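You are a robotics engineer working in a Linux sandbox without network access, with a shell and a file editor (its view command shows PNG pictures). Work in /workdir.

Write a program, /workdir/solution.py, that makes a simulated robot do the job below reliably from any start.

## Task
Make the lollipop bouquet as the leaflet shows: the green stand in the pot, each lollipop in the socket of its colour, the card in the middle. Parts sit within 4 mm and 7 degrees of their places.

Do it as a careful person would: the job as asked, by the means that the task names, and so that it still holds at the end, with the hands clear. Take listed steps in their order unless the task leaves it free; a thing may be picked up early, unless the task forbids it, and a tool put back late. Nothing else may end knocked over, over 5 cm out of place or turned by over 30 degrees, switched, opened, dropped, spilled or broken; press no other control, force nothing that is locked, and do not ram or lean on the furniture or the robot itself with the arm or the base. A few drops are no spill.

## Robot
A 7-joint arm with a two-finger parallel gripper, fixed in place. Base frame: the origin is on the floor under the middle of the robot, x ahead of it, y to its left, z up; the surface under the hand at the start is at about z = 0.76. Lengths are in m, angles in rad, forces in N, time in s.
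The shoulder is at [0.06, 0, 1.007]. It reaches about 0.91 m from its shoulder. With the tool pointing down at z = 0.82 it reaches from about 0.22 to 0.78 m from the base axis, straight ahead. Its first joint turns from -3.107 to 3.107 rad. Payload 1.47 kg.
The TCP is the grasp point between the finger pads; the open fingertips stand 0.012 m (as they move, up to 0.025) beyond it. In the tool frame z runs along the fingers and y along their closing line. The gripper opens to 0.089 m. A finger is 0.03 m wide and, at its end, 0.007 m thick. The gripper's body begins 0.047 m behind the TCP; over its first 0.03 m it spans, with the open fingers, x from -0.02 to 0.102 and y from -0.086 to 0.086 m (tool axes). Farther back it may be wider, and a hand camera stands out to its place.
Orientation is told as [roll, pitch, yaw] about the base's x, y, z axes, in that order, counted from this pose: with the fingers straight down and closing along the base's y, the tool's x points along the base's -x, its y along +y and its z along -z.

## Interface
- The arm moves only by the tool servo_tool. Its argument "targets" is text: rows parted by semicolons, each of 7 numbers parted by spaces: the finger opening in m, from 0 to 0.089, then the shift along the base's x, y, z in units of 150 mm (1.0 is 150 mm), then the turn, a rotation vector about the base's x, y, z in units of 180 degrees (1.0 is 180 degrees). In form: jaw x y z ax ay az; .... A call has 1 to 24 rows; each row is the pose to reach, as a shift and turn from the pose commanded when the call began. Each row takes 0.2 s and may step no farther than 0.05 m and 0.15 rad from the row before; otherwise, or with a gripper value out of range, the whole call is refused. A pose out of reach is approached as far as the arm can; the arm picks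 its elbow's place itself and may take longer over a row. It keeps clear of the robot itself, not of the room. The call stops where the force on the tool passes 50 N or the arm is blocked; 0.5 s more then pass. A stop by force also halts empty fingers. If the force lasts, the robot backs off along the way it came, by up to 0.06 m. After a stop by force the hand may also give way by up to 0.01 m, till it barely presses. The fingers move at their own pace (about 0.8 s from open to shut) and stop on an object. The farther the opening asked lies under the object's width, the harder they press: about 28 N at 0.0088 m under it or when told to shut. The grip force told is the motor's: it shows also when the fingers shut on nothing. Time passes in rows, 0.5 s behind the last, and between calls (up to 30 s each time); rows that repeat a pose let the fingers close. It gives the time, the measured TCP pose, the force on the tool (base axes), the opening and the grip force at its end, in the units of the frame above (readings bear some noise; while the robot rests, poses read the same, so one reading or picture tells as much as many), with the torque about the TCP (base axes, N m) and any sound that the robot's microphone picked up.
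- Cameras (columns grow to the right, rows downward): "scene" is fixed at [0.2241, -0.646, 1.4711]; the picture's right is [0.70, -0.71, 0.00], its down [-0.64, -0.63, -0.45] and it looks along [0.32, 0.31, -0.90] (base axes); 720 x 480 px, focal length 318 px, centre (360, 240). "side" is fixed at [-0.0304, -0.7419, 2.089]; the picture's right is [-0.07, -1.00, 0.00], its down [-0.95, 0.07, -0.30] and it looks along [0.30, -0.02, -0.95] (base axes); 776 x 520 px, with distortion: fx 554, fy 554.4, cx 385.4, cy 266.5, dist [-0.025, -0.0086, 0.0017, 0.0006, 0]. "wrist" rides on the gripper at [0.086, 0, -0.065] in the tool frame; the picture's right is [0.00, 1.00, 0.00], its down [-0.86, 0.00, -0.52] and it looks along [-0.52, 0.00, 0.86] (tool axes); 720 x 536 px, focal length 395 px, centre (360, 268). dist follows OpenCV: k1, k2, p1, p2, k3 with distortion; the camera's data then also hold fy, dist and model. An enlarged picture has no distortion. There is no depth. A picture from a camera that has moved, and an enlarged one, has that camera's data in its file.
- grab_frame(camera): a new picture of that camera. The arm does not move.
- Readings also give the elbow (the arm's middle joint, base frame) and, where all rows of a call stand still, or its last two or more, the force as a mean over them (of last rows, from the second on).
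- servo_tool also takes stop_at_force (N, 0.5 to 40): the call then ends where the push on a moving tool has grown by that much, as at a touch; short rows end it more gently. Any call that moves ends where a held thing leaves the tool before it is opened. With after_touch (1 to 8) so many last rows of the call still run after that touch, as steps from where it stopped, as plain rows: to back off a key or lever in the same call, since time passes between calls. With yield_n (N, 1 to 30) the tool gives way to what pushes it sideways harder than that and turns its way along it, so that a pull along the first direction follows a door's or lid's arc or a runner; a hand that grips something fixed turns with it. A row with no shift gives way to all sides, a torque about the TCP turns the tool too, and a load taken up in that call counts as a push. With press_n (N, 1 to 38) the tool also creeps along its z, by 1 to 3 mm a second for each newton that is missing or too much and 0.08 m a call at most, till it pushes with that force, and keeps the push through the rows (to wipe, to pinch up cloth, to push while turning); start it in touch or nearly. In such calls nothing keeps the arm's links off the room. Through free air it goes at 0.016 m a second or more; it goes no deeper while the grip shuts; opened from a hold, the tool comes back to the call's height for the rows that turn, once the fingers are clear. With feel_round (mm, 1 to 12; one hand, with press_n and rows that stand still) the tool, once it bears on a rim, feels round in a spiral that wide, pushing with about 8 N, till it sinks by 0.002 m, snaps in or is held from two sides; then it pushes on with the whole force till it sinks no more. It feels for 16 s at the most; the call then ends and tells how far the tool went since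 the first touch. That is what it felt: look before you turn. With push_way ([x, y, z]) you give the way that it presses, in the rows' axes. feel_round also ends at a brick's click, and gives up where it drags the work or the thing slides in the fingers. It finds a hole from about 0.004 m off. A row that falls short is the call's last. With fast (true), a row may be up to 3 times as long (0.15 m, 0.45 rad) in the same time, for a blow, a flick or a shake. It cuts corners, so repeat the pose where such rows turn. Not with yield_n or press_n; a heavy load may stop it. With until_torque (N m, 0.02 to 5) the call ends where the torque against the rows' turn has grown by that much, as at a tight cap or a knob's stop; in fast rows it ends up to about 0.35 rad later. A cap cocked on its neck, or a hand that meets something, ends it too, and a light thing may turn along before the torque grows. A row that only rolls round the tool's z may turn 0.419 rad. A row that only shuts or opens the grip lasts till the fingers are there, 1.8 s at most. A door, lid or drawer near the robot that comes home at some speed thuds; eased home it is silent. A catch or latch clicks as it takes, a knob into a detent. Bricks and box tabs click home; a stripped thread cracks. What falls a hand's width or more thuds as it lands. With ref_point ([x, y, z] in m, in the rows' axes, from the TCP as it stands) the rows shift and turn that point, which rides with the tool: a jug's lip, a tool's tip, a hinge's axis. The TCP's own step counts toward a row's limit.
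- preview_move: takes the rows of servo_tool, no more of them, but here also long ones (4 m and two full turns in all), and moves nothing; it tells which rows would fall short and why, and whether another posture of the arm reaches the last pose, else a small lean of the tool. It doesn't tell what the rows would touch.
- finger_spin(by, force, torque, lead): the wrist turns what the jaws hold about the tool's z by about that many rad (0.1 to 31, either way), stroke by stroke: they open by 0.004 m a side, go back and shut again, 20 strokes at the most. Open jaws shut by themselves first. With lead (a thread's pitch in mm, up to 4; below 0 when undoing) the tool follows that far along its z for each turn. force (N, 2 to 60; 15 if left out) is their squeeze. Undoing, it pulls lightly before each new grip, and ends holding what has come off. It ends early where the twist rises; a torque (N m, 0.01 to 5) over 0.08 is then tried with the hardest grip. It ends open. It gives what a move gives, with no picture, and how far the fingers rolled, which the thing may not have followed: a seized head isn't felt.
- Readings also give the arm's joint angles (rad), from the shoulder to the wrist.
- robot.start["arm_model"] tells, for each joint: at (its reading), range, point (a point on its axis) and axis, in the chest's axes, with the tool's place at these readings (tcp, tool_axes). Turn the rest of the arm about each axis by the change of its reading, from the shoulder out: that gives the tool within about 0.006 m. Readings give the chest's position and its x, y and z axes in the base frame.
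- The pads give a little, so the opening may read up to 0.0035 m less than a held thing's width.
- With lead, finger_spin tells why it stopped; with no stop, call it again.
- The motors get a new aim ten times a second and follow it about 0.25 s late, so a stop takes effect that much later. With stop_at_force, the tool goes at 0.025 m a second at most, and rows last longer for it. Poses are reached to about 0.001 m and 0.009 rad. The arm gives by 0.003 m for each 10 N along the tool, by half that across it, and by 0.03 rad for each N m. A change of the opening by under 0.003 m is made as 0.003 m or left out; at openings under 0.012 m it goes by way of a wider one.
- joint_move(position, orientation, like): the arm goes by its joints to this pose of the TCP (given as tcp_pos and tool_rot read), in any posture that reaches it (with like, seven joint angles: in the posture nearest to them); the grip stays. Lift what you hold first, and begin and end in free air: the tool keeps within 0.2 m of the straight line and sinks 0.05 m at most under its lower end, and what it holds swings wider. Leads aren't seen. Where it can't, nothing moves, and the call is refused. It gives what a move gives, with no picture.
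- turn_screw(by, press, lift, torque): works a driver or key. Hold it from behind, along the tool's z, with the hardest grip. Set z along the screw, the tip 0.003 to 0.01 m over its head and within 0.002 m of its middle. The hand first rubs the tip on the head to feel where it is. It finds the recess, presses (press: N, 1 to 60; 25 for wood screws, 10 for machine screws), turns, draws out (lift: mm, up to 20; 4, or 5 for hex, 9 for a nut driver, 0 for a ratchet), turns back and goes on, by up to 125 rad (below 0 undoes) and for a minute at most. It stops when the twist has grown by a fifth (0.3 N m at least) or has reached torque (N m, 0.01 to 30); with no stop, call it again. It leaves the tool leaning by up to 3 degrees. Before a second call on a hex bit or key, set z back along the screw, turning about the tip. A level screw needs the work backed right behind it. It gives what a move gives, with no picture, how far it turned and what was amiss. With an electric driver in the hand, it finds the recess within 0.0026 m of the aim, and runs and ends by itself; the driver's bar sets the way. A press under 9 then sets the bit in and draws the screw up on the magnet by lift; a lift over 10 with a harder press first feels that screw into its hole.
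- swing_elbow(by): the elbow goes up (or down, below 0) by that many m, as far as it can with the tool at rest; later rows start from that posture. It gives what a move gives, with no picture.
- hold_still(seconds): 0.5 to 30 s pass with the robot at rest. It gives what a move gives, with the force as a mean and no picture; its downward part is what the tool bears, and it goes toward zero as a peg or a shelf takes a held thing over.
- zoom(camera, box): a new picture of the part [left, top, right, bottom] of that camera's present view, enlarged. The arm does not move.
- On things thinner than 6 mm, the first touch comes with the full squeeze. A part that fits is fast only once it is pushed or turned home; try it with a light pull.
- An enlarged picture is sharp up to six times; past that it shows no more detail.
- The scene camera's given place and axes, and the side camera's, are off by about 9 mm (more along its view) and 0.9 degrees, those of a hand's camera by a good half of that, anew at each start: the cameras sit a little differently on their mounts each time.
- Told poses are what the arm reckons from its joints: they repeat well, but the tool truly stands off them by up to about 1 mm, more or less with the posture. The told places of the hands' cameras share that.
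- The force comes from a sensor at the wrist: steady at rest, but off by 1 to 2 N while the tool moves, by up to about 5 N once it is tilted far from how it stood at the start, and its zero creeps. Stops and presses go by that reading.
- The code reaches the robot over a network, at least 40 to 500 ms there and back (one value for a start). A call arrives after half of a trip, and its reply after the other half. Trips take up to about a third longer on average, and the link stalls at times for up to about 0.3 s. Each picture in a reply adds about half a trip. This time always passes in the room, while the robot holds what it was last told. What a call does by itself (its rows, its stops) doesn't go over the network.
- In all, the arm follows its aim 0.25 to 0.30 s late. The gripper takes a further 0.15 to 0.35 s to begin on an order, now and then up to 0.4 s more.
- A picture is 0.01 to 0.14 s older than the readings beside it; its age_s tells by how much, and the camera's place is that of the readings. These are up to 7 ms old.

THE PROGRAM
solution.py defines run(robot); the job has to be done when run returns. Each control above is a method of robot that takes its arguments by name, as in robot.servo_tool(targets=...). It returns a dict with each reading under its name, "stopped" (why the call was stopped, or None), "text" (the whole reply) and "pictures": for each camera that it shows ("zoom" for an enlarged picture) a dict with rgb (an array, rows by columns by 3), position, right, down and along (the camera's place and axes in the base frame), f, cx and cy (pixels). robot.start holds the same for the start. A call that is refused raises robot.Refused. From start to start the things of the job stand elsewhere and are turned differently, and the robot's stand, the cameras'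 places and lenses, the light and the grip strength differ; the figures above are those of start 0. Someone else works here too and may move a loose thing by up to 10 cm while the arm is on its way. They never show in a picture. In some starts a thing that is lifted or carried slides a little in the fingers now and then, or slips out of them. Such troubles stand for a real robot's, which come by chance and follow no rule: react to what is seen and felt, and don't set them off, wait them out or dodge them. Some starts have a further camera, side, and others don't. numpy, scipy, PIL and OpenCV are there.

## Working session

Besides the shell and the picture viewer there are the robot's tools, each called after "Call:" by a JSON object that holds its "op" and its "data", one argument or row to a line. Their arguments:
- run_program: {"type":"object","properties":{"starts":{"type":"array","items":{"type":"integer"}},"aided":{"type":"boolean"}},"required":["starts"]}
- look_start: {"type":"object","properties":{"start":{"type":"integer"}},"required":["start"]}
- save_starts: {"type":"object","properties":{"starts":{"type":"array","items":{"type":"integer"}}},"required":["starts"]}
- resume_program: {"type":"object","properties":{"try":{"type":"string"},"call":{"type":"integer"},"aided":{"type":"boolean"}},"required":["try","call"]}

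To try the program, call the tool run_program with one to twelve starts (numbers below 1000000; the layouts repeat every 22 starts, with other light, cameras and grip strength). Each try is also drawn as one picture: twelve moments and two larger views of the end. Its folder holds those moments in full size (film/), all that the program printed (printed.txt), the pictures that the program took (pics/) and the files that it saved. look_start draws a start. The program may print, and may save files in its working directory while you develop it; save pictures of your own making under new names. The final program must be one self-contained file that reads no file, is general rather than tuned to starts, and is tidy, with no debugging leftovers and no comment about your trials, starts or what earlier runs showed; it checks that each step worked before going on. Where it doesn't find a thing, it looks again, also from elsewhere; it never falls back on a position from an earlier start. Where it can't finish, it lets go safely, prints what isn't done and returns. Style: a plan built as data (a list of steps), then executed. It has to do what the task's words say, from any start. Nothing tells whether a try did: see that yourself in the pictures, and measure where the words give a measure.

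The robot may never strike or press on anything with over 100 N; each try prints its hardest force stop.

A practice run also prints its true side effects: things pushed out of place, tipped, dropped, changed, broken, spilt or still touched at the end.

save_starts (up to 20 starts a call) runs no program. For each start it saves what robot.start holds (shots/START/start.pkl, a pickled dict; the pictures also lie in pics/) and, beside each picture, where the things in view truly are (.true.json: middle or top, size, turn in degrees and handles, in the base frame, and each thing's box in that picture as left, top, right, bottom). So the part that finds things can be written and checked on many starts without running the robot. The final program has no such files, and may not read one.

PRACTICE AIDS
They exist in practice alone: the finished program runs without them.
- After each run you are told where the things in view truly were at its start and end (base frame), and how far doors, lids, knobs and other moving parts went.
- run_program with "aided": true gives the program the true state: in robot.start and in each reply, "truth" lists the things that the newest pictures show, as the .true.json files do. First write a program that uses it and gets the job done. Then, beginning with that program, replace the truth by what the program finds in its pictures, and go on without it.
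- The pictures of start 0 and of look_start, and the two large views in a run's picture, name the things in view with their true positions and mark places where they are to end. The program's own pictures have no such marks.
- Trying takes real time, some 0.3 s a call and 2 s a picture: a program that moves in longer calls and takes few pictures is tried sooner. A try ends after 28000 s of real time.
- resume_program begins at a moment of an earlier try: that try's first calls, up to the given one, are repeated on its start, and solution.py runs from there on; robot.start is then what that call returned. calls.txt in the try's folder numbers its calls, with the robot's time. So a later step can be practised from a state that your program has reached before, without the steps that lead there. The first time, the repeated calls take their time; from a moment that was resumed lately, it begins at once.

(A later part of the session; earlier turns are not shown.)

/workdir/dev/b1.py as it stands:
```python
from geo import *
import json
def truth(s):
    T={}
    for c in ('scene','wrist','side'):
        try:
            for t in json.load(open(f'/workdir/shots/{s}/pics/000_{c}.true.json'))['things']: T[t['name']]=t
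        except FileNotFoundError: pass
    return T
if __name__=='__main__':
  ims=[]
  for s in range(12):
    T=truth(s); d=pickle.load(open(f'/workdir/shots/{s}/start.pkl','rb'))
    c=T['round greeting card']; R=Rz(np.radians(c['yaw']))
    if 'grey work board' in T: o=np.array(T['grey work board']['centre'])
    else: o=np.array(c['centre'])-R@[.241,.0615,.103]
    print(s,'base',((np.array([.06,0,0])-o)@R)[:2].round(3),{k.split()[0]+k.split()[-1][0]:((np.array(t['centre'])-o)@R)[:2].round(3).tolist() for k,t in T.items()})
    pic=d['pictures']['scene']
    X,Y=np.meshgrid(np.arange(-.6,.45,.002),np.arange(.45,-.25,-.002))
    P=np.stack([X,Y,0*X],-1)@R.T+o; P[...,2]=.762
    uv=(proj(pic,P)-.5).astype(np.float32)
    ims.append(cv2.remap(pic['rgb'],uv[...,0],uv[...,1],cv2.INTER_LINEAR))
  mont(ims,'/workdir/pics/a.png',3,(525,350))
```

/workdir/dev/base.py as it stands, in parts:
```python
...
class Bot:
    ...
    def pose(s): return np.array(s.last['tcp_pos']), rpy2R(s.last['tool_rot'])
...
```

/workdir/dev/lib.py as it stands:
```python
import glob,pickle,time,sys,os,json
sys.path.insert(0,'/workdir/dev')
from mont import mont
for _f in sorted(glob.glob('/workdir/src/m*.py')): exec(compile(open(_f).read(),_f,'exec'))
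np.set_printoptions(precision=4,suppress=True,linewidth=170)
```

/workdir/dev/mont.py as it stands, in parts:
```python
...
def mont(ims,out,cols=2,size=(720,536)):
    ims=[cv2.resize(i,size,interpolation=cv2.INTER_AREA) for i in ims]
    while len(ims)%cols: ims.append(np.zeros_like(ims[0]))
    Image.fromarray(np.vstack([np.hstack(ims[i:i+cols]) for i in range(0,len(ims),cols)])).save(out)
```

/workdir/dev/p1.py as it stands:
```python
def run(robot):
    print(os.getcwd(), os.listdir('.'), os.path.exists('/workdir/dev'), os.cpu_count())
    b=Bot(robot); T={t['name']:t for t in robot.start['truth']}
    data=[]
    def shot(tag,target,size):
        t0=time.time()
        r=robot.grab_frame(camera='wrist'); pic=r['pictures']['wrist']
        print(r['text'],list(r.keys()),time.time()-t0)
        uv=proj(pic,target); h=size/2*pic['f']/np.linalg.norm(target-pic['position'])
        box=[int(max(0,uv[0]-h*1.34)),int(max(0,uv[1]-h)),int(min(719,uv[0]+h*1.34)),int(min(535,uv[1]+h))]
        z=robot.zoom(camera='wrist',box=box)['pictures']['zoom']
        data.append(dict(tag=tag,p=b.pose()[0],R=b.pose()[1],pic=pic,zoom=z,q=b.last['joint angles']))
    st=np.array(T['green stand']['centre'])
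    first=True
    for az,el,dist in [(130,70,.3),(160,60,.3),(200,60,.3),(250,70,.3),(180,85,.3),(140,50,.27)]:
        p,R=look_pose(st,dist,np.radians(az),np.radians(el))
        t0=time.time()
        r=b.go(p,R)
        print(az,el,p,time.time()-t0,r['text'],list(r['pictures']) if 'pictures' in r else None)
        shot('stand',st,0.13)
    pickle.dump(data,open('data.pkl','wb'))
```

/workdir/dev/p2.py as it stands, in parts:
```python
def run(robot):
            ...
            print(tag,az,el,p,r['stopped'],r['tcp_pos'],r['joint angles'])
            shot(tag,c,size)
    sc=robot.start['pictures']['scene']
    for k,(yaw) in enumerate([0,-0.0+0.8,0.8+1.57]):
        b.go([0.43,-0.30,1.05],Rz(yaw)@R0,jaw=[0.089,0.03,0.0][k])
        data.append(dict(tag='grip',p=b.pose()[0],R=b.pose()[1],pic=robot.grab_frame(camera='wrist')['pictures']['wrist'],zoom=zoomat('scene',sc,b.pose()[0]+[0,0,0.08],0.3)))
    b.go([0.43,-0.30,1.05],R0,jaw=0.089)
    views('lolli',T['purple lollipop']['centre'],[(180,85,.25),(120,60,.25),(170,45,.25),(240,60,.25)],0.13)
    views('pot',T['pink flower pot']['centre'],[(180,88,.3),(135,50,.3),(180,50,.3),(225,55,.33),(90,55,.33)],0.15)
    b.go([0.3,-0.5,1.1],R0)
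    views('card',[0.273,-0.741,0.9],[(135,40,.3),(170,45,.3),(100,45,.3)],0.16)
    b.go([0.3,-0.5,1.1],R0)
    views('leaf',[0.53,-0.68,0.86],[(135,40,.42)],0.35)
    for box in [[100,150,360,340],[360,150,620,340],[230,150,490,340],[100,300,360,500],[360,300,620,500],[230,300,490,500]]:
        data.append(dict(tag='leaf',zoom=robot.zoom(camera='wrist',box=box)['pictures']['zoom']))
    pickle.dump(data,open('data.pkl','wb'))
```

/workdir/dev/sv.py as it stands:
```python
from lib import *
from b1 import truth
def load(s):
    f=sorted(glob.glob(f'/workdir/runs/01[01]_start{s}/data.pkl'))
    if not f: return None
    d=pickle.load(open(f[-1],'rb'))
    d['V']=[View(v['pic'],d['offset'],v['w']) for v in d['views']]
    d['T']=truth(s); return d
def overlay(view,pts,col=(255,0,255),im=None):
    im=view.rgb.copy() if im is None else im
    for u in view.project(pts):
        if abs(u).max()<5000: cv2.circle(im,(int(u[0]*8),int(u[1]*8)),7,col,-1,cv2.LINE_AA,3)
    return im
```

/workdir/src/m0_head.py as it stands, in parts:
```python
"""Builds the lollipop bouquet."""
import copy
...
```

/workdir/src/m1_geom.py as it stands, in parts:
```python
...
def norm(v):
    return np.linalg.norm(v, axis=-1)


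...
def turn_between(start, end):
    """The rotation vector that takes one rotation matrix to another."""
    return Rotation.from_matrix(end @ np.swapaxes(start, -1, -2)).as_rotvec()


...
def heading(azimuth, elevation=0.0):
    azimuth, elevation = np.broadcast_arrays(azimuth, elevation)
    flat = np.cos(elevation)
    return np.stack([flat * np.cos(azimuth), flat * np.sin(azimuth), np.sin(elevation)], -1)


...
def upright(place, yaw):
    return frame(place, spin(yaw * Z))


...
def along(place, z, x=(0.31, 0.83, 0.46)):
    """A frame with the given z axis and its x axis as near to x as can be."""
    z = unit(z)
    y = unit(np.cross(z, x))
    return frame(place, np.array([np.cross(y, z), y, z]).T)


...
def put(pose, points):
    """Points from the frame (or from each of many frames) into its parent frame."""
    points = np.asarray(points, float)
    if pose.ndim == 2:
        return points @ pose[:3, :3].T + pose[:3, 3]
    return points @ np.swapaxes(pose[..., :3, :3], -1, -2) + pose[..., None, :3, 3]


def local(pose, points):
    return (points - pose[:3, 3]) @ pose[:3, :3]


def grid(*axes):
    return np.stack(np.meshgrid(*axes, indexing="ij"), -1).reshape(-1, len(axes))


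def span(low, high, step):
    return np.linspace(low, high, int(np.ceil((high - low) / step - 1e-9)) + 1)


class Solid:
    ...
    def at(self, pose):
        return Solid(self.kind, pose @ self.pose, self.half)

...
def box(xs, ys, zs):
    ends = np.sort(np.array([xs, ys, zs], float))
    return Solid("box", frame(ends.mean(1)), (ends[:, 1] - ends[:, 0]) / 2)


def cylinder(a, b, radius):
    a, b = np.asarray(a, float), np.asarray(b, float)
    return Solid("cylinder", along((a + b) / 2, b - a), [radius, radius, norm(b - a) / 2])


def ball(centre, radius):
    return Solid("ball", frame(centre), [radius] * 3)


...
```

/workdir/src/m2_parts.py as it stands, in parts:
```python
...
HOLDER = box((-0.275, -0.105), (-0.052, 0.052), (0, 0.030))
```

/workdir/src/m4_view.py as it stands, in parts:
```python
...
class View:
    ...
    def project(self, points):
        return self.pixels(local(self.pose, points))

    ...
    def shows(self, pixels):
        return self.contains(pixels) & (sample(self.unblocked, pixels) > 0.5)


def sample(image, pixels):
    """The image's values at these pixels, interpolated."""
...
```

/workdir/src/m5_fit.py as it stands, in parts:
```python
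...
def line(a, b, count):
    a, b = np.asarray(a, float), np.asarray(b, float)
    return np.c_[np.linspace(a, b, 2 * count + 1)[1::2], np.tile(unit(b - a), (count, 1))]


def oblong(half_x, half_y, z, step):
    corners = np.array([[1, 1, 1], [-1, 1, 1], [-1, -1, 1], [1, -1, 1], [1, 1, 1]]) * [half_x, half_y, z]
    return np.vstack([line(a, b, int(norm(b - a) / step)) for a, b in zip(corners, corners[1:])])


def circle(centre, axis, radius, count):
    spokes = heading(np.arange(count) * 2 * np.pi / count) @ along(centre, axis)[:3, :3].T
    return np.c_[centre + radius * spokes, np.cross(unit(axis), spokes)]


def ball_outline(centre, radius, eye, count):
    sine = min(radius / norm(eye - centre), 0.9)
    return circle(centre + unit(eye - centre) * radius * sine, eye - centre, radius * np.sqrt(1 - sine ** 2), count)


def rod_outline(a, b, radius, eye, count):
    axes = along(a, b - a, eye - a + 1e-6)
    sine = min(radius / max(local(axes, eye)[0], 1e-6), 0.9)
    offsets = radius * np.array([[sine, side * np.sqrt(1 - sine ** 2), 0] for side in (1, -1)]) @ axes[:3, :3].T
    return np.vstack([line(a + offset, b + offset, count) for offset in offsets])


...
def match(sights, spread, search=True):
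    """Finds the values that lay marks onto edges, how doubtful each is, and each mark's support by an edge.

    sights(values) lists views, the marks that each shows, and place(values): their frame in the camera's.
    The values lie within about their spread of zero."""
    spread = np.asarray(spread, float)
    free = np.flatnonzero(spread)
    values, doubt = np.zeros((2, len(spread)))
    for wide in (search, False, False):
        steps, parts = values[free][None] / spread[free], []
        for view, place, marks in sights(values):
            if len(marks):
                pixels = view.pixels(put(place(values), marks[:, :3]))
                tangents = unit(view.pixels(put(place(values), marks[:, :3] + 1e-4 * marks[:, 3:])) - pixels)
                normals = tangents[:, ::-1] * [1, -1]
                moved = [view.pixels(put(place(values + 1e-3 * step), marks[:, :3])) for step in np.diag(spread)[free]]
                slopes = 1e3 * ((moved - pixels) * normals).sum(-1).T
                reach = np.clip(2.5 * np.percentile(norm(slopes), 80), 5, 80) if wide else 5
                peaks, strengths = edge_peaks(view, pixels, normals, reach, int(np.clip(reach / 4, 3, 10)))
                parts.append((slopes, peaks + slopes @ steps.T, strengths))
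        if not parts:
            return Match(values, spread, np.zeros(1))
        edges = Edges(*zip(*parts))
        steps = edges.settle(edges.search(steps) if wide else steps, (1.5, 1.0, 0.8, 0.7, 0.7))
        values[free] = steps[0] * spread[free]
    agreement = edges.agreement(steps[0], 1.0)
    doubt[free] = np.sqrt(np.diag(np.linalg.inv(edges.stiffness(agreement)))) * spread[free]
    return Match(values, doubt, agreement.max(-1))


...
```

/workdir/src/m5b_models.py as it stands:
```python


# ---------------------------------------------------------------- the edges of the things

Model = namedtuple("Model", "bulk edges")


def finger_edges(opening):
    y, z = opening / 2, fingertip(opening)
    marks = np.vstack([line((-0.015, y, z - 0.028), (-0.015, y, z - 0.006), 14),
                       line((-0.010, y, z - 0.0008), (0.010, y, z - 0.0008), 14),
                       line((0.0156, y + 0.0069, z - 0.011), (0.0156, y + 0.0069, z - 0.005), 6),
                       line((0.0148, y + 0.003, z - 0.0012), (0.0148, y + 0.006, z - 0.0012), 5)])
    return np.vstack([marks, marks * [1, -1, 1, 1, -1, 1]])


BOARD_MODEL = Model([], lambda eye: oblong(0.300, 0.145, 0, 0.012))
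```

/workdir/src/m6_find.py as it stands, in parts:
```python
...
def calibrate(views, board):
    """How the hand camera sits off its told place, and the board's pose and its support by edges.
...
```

View /workdir/pics/b.png

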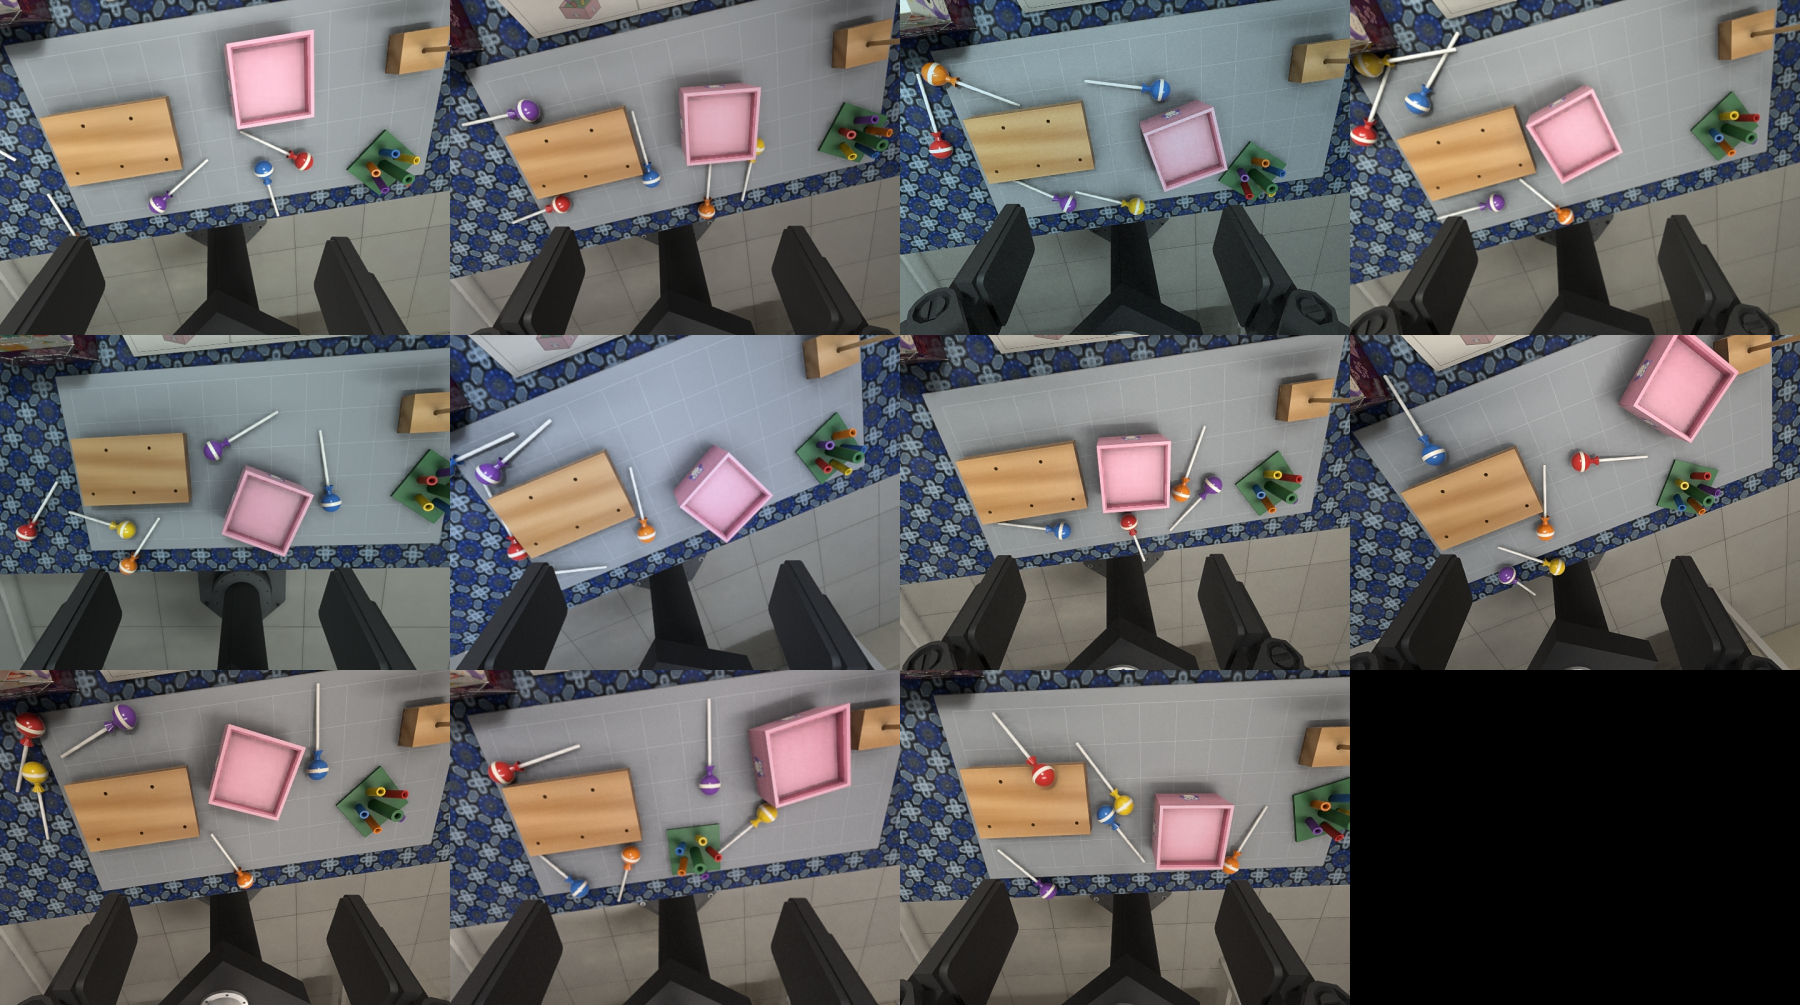

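```bash
cd /workdir; python - <<'E'
p='src/m2_parts.py'; s=open(p).read()
s+='''

# ---------------------------------------------------------------- the parts, each in its own frame

POT_RIM, POT_FLOOR = 0.066, 0.050
POT = [box((-0.049, 0.049), (-0.049, 0.049), (0, POT_FLOOR))] + [
    box((0.043, 0.049), (-0.049, 0.049), (POT_FLOOR, POT_RIM)).at(upright((0, 0, 0), k * np.pi / 2)) for k in range(4)]

# A socket's frame lies in its mouth, with z into the hole.
COLOURS = ("red", "yellow", "blue", "orange", "purple")
SOCKETS = {colour: along(0.0328 * heading(azimuth) + 0.0388 * Z, -heading(azimuth, np.radians(74)), heading(azimuth))
           for colour, azimuth in zip(COLOURS, np.radians(np.arange(-90, 270, 72)))}
POST = along(0.064 * Z, -Z, X)
PLATE = box((-0.0425, 0.0425), (-0.0425, 0.0425), (0, 0.006))
STAND = [PLATE, cylinder((0, 0, 0), 0.058 * Z, 0.009).at(POST),
         *(cylinder((0, 0, 0), 0.034 * Z, 0.0062).at(socket) for socket in SOCKETS.values())]

# Lollipop and card have their frame in the middle of head and disc, with z along the stick.
HEAD, STICK = 0.015, 0.112
LOLLIPOP = [ball((0, 0, 0), HEAD), cylinder(0.014 * Z, 0.029 * Z, 0.006), cylinder(0.029 * Z, STICK * Z, 0.00225)]
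DISC, CARD_STICK = 0.030, 0.155
CARD = [cylinder(-0.002 * Y, 0.002 * Y, DISC), cylinder(0.028 * Z, CARD_STICK * Z, 0.0029)]
'''
open(p,'w').write(s)
p='src/m5b_models.py'; s=open(p).read()
s=s[:s.index('BOARD_MODEL')]+'''def pot_edges(eye):
    return np.vstack([oblong(0.049, 0.049, POT_RIM, 0.006), oblong(0.045, 0.045, POT_RIM, 0.008)])


def stand_edges(eye):
    marks = [oblong(0.0425, 0.0425, 0.006, 0.006), circle(POST[:3, 3], Z, 0.009, 20), circle(POST[:3, 3], Z, 0.0048, 12),
             rod_outline(0.02 * Z, POST[:3, 3], 0.009, eye, 4)]
    for socket in SOCKETS.values():
        mouth, axis = socket[:3, 3], socket[:3, 2]
        marks += [circle(mouth, axis, 0.0062, 16), circle(mouth, axis, 0.0041, 10),
                  rod_outline(mouth, mouth + 0.028 * axis, 0.0062, eye, 4)]
    return np.vstack(marks)


def tip_edges(length, radius, eye):
    """The outline of a stick's rounded end."""
    marks = ball_outline((length - radius) * Z, radius, eye, 36)
    beyond = marks[:, 2] - marks[:, 2].mean()
    return marks[beyond > 0.6 * beyond.max()]


def lollipop_edges(eye):
    head = ball_outline(np.zeros(3), HEAD - 0.0001, eye, 56)
    return np.vstack([head[np.abs(head[:, 2]) > 0.003], rod_outline(0.031 * Z, (STICK - 0.003) * Z, 0.00225, eye, 20),
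                      tip_edges(STICK, 0.00225, eye)])


BOARD_MODEL = Model([], lambda eye: oblong(0.2995, 0.1445, 0, 0.012))
POT_MODEL = Model([], pot_edges)
STAND_MODEL = Model(STAND, stand_edges)
LOLLIPOP_MODEL = Model(LOLLIPOP, lollipop_edges)
'''
open(p,'w').write(s)
E
cat >> dev/sv.py <<'E'
def prep(s):
    d=load(s)
    if d is None: return None
    mount,F=calibrate(d['V'],d['board']); d['mount']=mount; d['B']=B=F.pose
    P=put(B,grid(span(-.28,.28,.01),span(-.13,.13,.01),[0]))
    g=152/np.median(np.vstack([sample(v.smooth,v.project(P))[v.shows(v.project(P))] for v in d['V']]),0)
    for v in d['V']: v.gain=np.float32(g)
    T=d['T']; R={}
    for k,n in (('pot','pink flower pot'),('stand','green stand')):
        R[k]=upright([*T[n]['centre'][:2],B[2,3]],np.radians(T[n]['yaw']))
    for c in COLOURS:
        t=T[c+' lollipop']; z=heading(np.radians(t['yaw']+90),np.radians(t['tilt']-90))
        R[c]=along(np.array(t['centre'])-.0485*z,z,Z)
    d['R']=R
    return d
E
cat > /tmp/v.py <<'E'
import sys; sys.path.insert(0,'/workdir/dev')
from sv import *
S={}; ims=[]
for s in range(12):
    d=prep(s)
    if not d: continue
    V=d['V']; R=d['R']; out=[]; F={}
    for k,M,sp in [('pot',POT_MODEL,[.003,.003,.002,0,0,.03]),('stand',STAND_MODEL,[.003,.003,.002,0,0,.03])]+[(c,LOLLIPOP_MODEL,[.003,.003,.003,.04,.04,0]) for c in COLOURS]:
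        f=fit(M,V,R[k],sp,[x.at(R['pot']) for x in POT]*(k!='pot')+[HOLDER.at(d['B'])]); F[k]=f.pose
        out.append(f"{k[:3]} {((f.pose[:3,3]-R[k][:3,3])*1e3).round(1)} {np.degrees(norm(turn_between(f.pose[:3,:3],R[k][:3,:3]))):.1f} {f.support:.2f}")
        for v in V:
            if k in COLOURS:
                e=local(f.pose,v.eye); P=put(f.pose,np.vstack([ball_outline(np.zeros(3),r,e,16)[:,:3] for r in (.004,.008,.012)]))
                tag=[(k,P)]
            elif k=='pot': tag=[('pot',put(f.pose,grid(span(-.04,.04,.01),span(-.04,.04,.01),[.058]))),('potside',put(f.pose,oblong(.049,.049,.01,.01)[:,:3]))]
            else: tag=[('green',put(f.pose,oblong(.037,.037,.006,.01)[:,:3]))]+[('s'+c,put(f.pose@SOCKETS[c],circle(np.zeros(3),Z,.005,12)[:,:3])) for c in COLOURS]
            for n,P in tag:
                u=v.project(P); S.setdefault(n,[]).append(sample(v.smooth,u)[v.shows(u)]*v.gain)
    for v in V:
        for n,P in (('wood',grid(span(-.265,-.115,.01),span(-.04,.04,.01),[.03])),('cloth',grid(span(-.55,-.42,.005),span(-.15,.1,.005),[-.009]))):
            u=v.project(put(d['B'],P)); S.setdefault(n,[]).append(sample(v.smooth,u)[v.shows(u)]*v.gain)
    print(s,' | '.join(out).replace('  ',' '))
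import matplotlib; matplotlib.use('Agg')
E
sed -i '$d' /tmp/v.py; cat >> /tmp/v.py <<'E'
im=np.full((1000,1500,3),255,np.uint8)
for n,L in S.items():
    C=np.vstack(L); hsv=cv2.cvtColor((C/255).astype(np.float32)[None],cv2.COLOR_RGB2HSV)[0]; h=(hsv[:,0]+60)%360-60
    ok=hsv[:,1]>.15
    print(n,'hue',np.percentile(h[ok],[10,25,50,75,90]).round(),'sat',np.percentile(hsv[ok,1],[10,25,50,75,90]).round(2),'val',np.percentile(hsv[ok,2],[10,50,90,99]).round(2))
    for c,a,b,w in list(zip(C,h,hsv[:,1],hsv[:,2]))[::max(1,len(C)//2500)]:
        cv2.circle(im,(int((a+60)*4),int(500-b*490)),1,np.clip(c,0,255).tolist(),-1); cv2.circle(im,(int((a+60)*4),int(1000-w*450)),1,np.clip(c,0,255).tolist(),-1)
for a in range(-60,300,20): cv2.putText(im,str(a),((a+60)*4,510),0,.4,(0,0,0))
cv2.imwrite('/workdir/pics/b.png',im[...,::-1])
E
python /tmp/v.py
```

```text
0 pot [0.1 0.3 0.6] 0.2 0.84 | sta [1. 0.5 1.3] 0.0 0.81 | red [ 0.9 -0.1 0.1] 0.5 0.77 | yel [-0.2 4.  0.8] 4.4 0.90 | blu [ 0.3 0. -0.3] 0.2 0.78 | ora [2.4 3.2 0.3] 5.0 0.88 | pur [ 0.8 -0.2 0.2] 0.5 0.80
1 pot [ 0.5 -0.2 0.5] 0.5 0.80 | sta [ 1.4 -0.  1.2] 0.4 0.76 | red [ 1.8 0.6 -0.8] 1.3 0.45 | yel [ 1.1 -0.1 0.6] 1.0 0.83 | blu [ 2.4 -0.3 -0.5] 2.3 0.34 | ora [1. 0. 0.7] 0.5 0.86 | pur [0.8 0.4 1.2] 0.3 0.79
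2 pot [-0.2 0.  0.7] 0.4 0.85 | sta [0.4 0.3 0.6] 0.3 0.81 | red [3. 1.8 1.5] 4.5 0.90 | yel [-0. -0.6 1. ] 0.8 0.87 | blu [-0.4 -0.  1.2] 0.2 0.82 | ora [-0.1 -0.7 1.3] 0.6 0.89 | pur [0.5 0.3 1.7] 0.5 0.81
3 pot [-0.9 -0.8 0.4] 0.2 0.70 | sta [ 0.  0.4 -0.5] 0.1 0.72 | red [ 0.5 -0.9 1.9] 0.9 0.38 | yel [-1.3 -0.2 0.4] 1.7 0.82 | blu [-0.2 -0.6 0.9] 0.6 0.68 | ora [-0.5 -0.3 -0.1] 1.2 0.86 | pur [ 0.6 -0.1 1.7] 0.6 0.78
4 pot [0.8 0.3 0.6] 0.4 0.87 | sta [0.4 0.7 1. ] 0.1 0.79 | red [0.5 0. 1. ] 0.3 0.90 | yel [ 0.4 -0.9 0.1] 0.3 0.83 | blu [1.1 0.5 1.1] 0.1 0.79 | ora [ 0.3 0.2 -0. ] 1.2 0.88 | pur [ 0.8 -0.4 0.7] 0.5 0.79Traceback (most recent call last):
  File "/tmp/v.py", line 9, in <module>
    f=fit(M,V,R[k],sp,[x.at(R['pot']) for x in POT]*(k!='pot')+[HOLDER.at(d['B'])]); F[k]=f.pose
  File "/workdir/src/m5_fit.py", line 154, in fit
    values, doubt, support = match(sights, spread, search)
                             ~~~~~^^^^^^^^^^^^^^^^^^^^^^^^
  File "/workdir/src/m5_fit.py", line 123, in match
    edges = Edges(*zip(*parts))
  File "/workdir/src/m5_fit.py", line 58, in __init__
    self.slopes, self.peaks, self.strengths = (np.float32(np.vstack(part)) for part in (slopes, peaks, strengths))
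    ^^^^^^^^^^^^^^^^^^^^^^^^^^^^^^^^^^^^^^^
  File "/workdir/src/m5_fit.py", line 58, in <genexpr>
    self.slopes, self.peaks, self.strengths = (np.float32(np.vstack(part)) for part in (slopes, peaks, strengths))
                                                          ~~~~~~~~~^^^^^^
    return _nx.concatenate(arrs, 0, dtype=dtype, casting=casting)
           ~~~~~~~~~~~~~~~^^^^^^^^^^^^^^^^^^^^^^^^^^^^^^^^^^^^^^^
ValueError: all the input array dimensions except for the concatenation axis must match exactly, but along dimension 1, the array at index 0 has size 3 and the array at index 2 has size 4
```

View /workdir/pics/b.png

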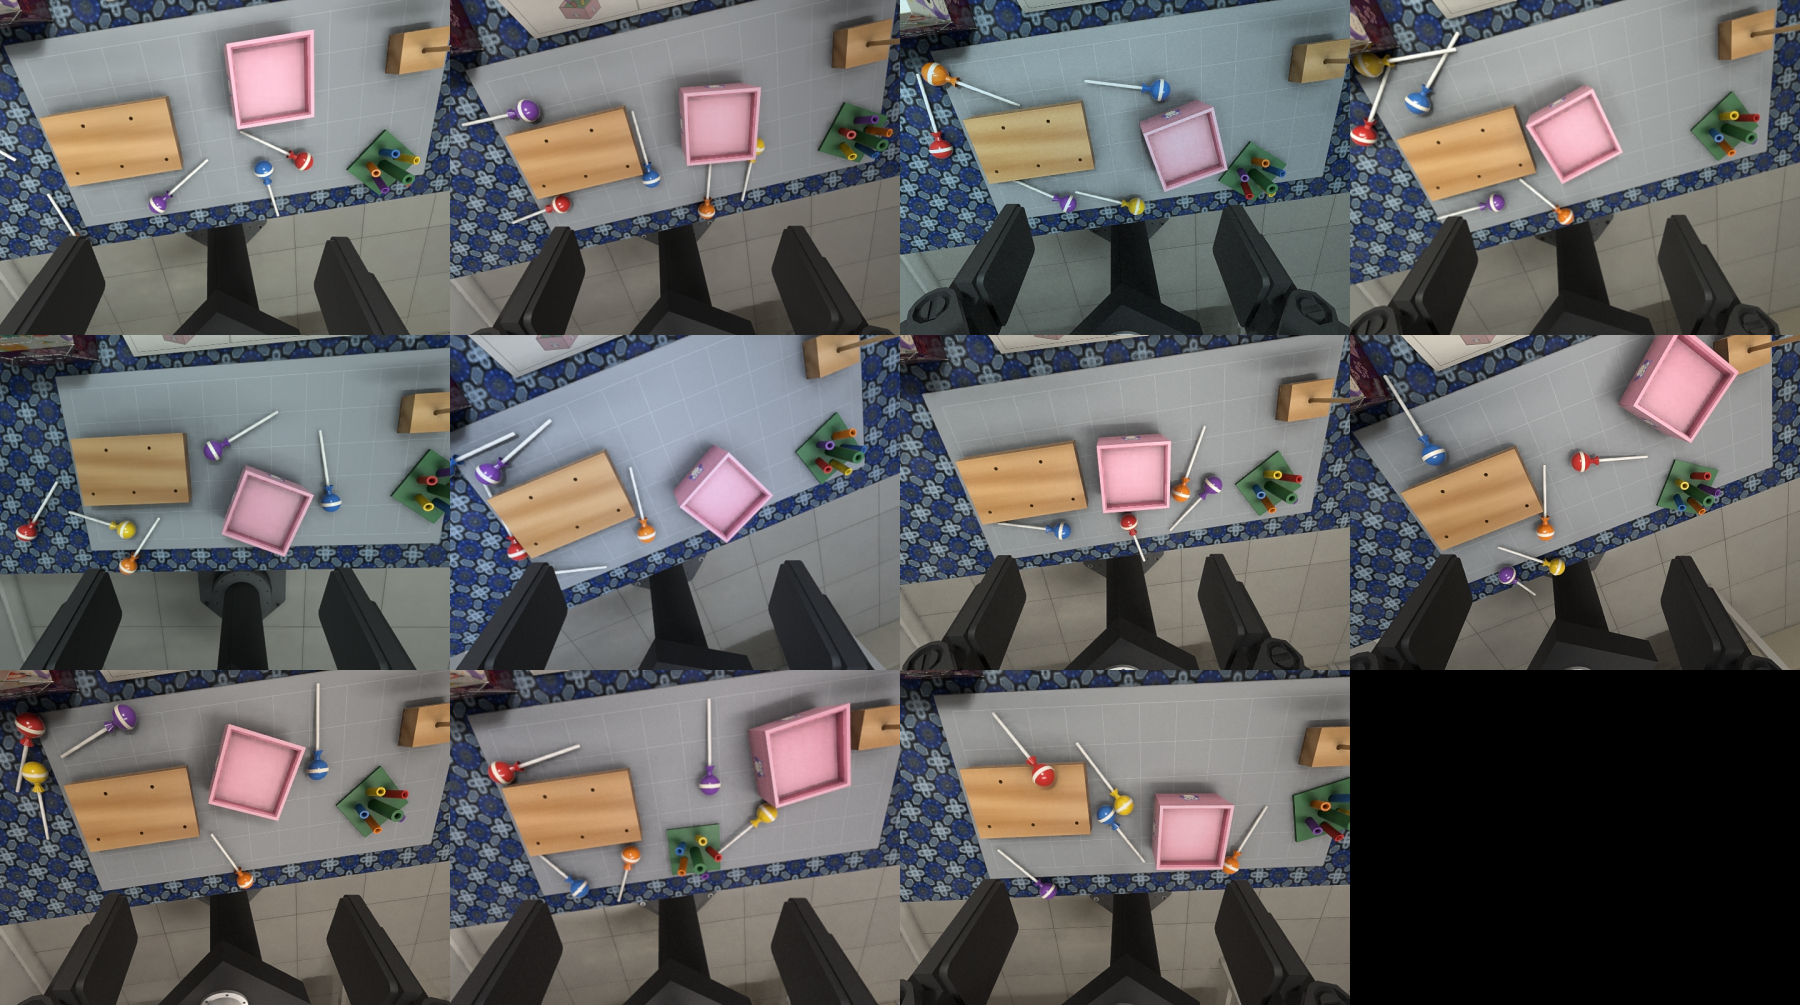

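```bash
cd /workdir; sed -i 's/int(np.clip(reach \/ 4, 3, 10)))/8 if wide else 3)/' src/m5_fit.py; rm pics/b.png; python /tmp/v.py | tail -22
```

```text
4 pot [0.8 0.3 0.6] 0.4 0.87 | sta [0.4 0.7 1. ] 0.1 0.79 | red [0.5 0. 1. ] 0.3 0.90 | yel [ 0.4 -0.9 0.1] 0.3 0.83 | blu [1.1 0.5 1.1] 0.1 0.79 | ora [ 0.3 0.2 -0. ] 1.2 0.88 | pur [ 0.8 -0.4 0.7] 0.5 0.79
5 pot [-0. -0.  0.5] 0.5 0.84 | sta [ 0.9 -0.8 0.6] 0.1 0.77 | red [ 0.4 -0.3 0.8] 0.5 0.81 | yel [ 0.6 -0.1 1. ] 0.6 0.89 | blu [-0.4 0.4 0.4] 0.6 0.83 | ora [ 7. -2.2 -3.7] 3.4 0.23 | pur [-0.1 -0.8 0.2] 0.4 0.79
6 pot [0.8 0.4 0.7] 0.1 0.86 | sta [ 1.6 -0.  0.6] 0.3 0.78 | red [ 0.5 0.5 -1. ] 0.4 0.79 | yel [-0.  1.5 0.9] 0.4 0.92 | blu [ 3.2 -0.3 0.2] 3.6 0.29 | ora [ 1.1 -0.1 0.3] 0.6 0.78 | pur [ 1.2 0. -0.1] 0.7 0.77
7 pot [-0.3 -0.3 0.6] 0.5 0.91 | sta [-0.4 -0.5 0.8] 0.1 0.84 | red [-0. -0.5 1.5] 0.5 0.80 | yel [-0.5 -1. -0.7] 2.4 0.42 | blu [ 0.2 -1.2 0.3] 0.6 0.73 | ora [-0.8 -4.3 -2.3] 8.2 0.29 | pur [-2.2 1.8 4.3] 1.2 0.28
8 pot [0.2 0.1 0.4] 0.0 0.80 | sta [0.2 1. 0.9] 0.3 0.75 | red [-0.2 0.4 0.1] 0.4 0.87 | yel [ 0.4 2.6 -3.2] 5.0 0.51 | blu [-0.5 -0.  0.4] 1.0 0.72 | ora [0.3 0.6 0.2] 0.4 0.85 | pur [0.1 0.2 0.5] 0.3 0.77
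10 pot [ 0.6 -0.1 0.3] 0.2 0.81 | sta [0.6 0.3 0.3] 0.3 0.73 | red [-0.2 0.1 1.1] 0.5 0.83 | yel [ 0.7 0.6 -0.3] 0.7 0.82 | blu [0.9 1. 1. ] 0.8 0.79 | ora [0.6 1. 0.7] 0.3 0.82 | pur [ 1.1 -0.3 0.4] 0.2 0.72
11 pot [0.9 0.6 0.5] 0.2 0.84 | sta [ 0.8 -0.2 0.6] 0.2 0.80 | red [1.1 0.6 0.2] 0.9 0.78 | yel [0.5 0.9 0.2] 0.4 0.82 | blu [-0. -0.3 0.3] 0.5 0.79 | ora [ 0.7 -0.1 0.6] 0.6 0.81 | pur [ 0.3 -0.1 -0.1] 0.8 0.86
pot hue [-27. -24. -22. -18. -16.] sat [0.22 0.24 0.27 0.3  0.42] val [0.54 0.86 0.96 0.99]
potside hue [-28. -24. -21. -18. -16.] sat [0.19 0.24 0.27 0.3  0.32] val [0.4  0.61 0.94 0.98]
green hue [ 79. 130. 132. 134. 137.] sat [0.24 0.3  0.36 0.42 0.57] val [0.33 0.43 0.53 0.76]
sred hue [-1.  0.  2.  4.  6.] sat [0.45 0.52 0.58 0.63 0.67] val [0.55 0.66 0.74 0.82]
syellow hue [48. 48. 49. 51. 52.] sat [0.53 0.57 0.63 0.67 0.71] val [0.73 0.81 0.87 0.93]
sblue hue [211. 213. 215. 216. 217.] sat [0.48 0.53 0.58 0.62 0.65] val [0.56 0.63 0.72 0.78]
sorange hue [25. 26. 27. 28. 29.] sat [0.54 0.59 0.65 0.72 0.75] val [0.71 0.78 0.85 0.89]
spurple hue [263. 266. 268. 270. 272.] sat [0.36 0.39 0.43 0.48 0.51] val [0.49 0.56 0.62 0.69]
red hue [-0.  1.  2.  5. 32.] sat [0.25 0.46 0.67 0.71 0.73] val [0.45 0.71 0.86 0.96]
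yellow hue [42. 46. 49. 50. 56.] sat [0.25 0.41 0.69 0.79 0.83] val [0.41 0.77 0.94 0.98]
blue hue [ 30. 215. 216. 217. 218.] sat [0.29 0.44 0.62 0.67 0.69] val [0.44 0.68 0.84 0.95]
orange hue [22. 25. 27. 28. 30.] sat [0.25 0.45 0.72 0.8  0.83] val [0.56 0.82 0.94 0.99]
purple hue [268. 270. 271. 273. 274.] sat [0.28 0.42 0.52 0.55 0.57] val [0.4  0.6  0.75 0.89]
wood hue [30. 31. 31. 32. 33.] sat [0.33 0.36 0.41 0.45 0.49] val [0.72 0.81 0.9  0.95]
cloth hue [208. 210. 212. 223. 225.] sat [0.21 0.24 0.29 0.52 0.61] val [0.26 0.42 0.63 0.78]
```

View /workdir/pics/b.png

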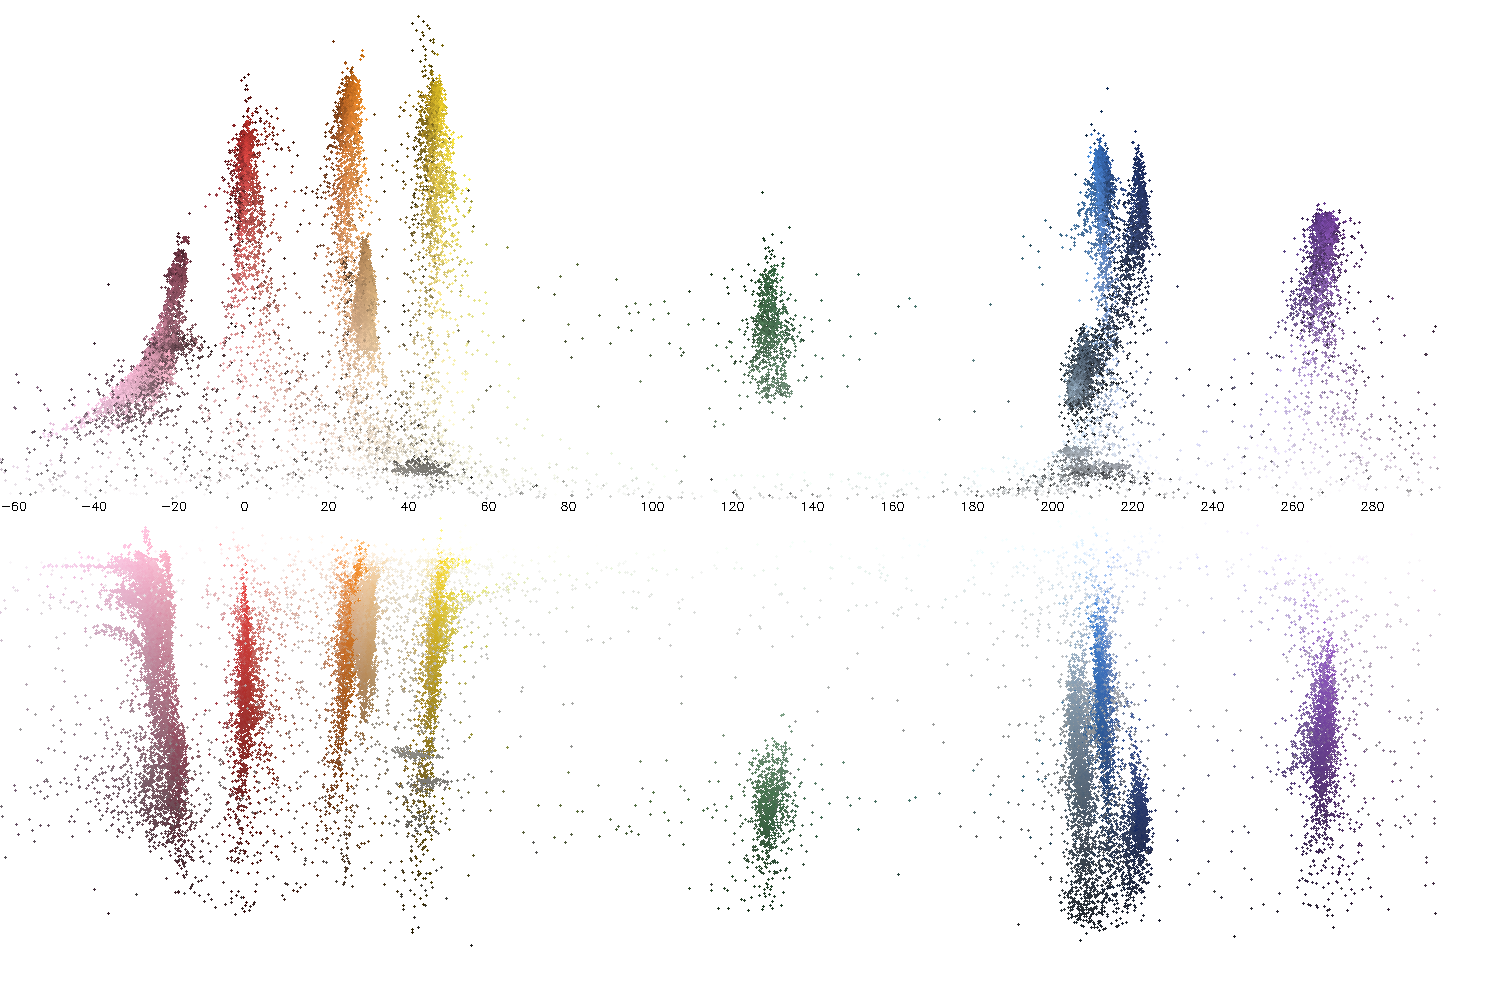

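```bash
cd /workdir; grep -h -o '"name": "\(leaflet\|gift[^"]*\|maroon[^"]*\|card holder\)"[^}]*' shots/*/pics/*.true.json runs/*/pics/*.json runs/*/*.json 2>/dev/null | sort | uniq | head -5; sed -i 's/oblong(0.2995, 0.1445, 0, 0.012)/oblong(0.2995, 0.1445, -0.0005, 0.012)/' src/m5b_models.py; cat > /tmp/v.py <<'E'
import sys; sys.path.insert(0,'/workdir/dev')
from sv import *
d=prep(0); B=d['B']; V=d['V']
def wire(xs,ys,zs):
    c=grid(xs,ys,zs); return np.vstack([line(a,b,40)[:,:3] for i,a in enumerate(c) for b in c[:i] if (a!=b).sum()==1])
L=[wire((-.372,-.222),(.168,.342),(-.009,.055)),wire((-.378,-.216),(.175,.337),(.055,.125))]
q=np.array([[-.15,.172,-.009],[.26,.172,-.009],[.26,.27,.257],[-.15,.27,.257],[-.15,.172,-.009],[-.15,.368,-.009],[-.15,.27,.257]])
L+=[line(a,b,60)[:,:3] for a,b in zip(q,q[1:])]
L+=[line((-.7,-.19,-.009),(.37,-.19,-.009),150)[:,:3],line((.37,-.19,-.009),(.37,.5,-.009),100)[:,:3]]
P=put(B,np.vstack(L))
ims=[overlay(v,P) for v in (V[0],V[1],V[4],V[5])]
mont(ims,'/workdir/pics/b.png',2,(860,640))
E
python /tmp/v.py
```

```text
"name": "card holder", "centre": [0.237, -0.704, 0.784], "size": [0.06, 0.05, 0.03], "yaw": -135.0, "tilt": 0, "foot_top_z": [0.769, 0.799], "box": [257, 367, 295, 404]
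"name": "card holder", "centre": [0.237, -0.704, 0.784], "size": [0.06, 0.05, 0.03], "yaw": -135.0, "tilt": 0, "foot_top_z": [0.769, 0.799], "box": [411, 222, 431, 247]
"name": "card holder", "centre": [0.237, -0.704, 0.784], "size": [0.06, 0.05, 0.03], "yaw": -135.0, "tilt": 0, "foot_top_z": [0.769, 0.799], "box": [89, 255, 177, 330]
"name": "card holder", "centre": [0.29, -0.722, 0.784], "size": [0.06, 0.05, 0.03], "yaw": -133.0, "tilt": 0, "foot_top_z": [0.769, 0.799], "box": [0, 133, 93, 223]
"name": "card holder", "centre": [0.29, -0.722, 0.784], "size": [0.06, 0.05, 0.03], "yaw": -133.0, "tilt": 0, "foot_top_z": [0.769, 0.799], "box": [290, 262, 324, 293]
```

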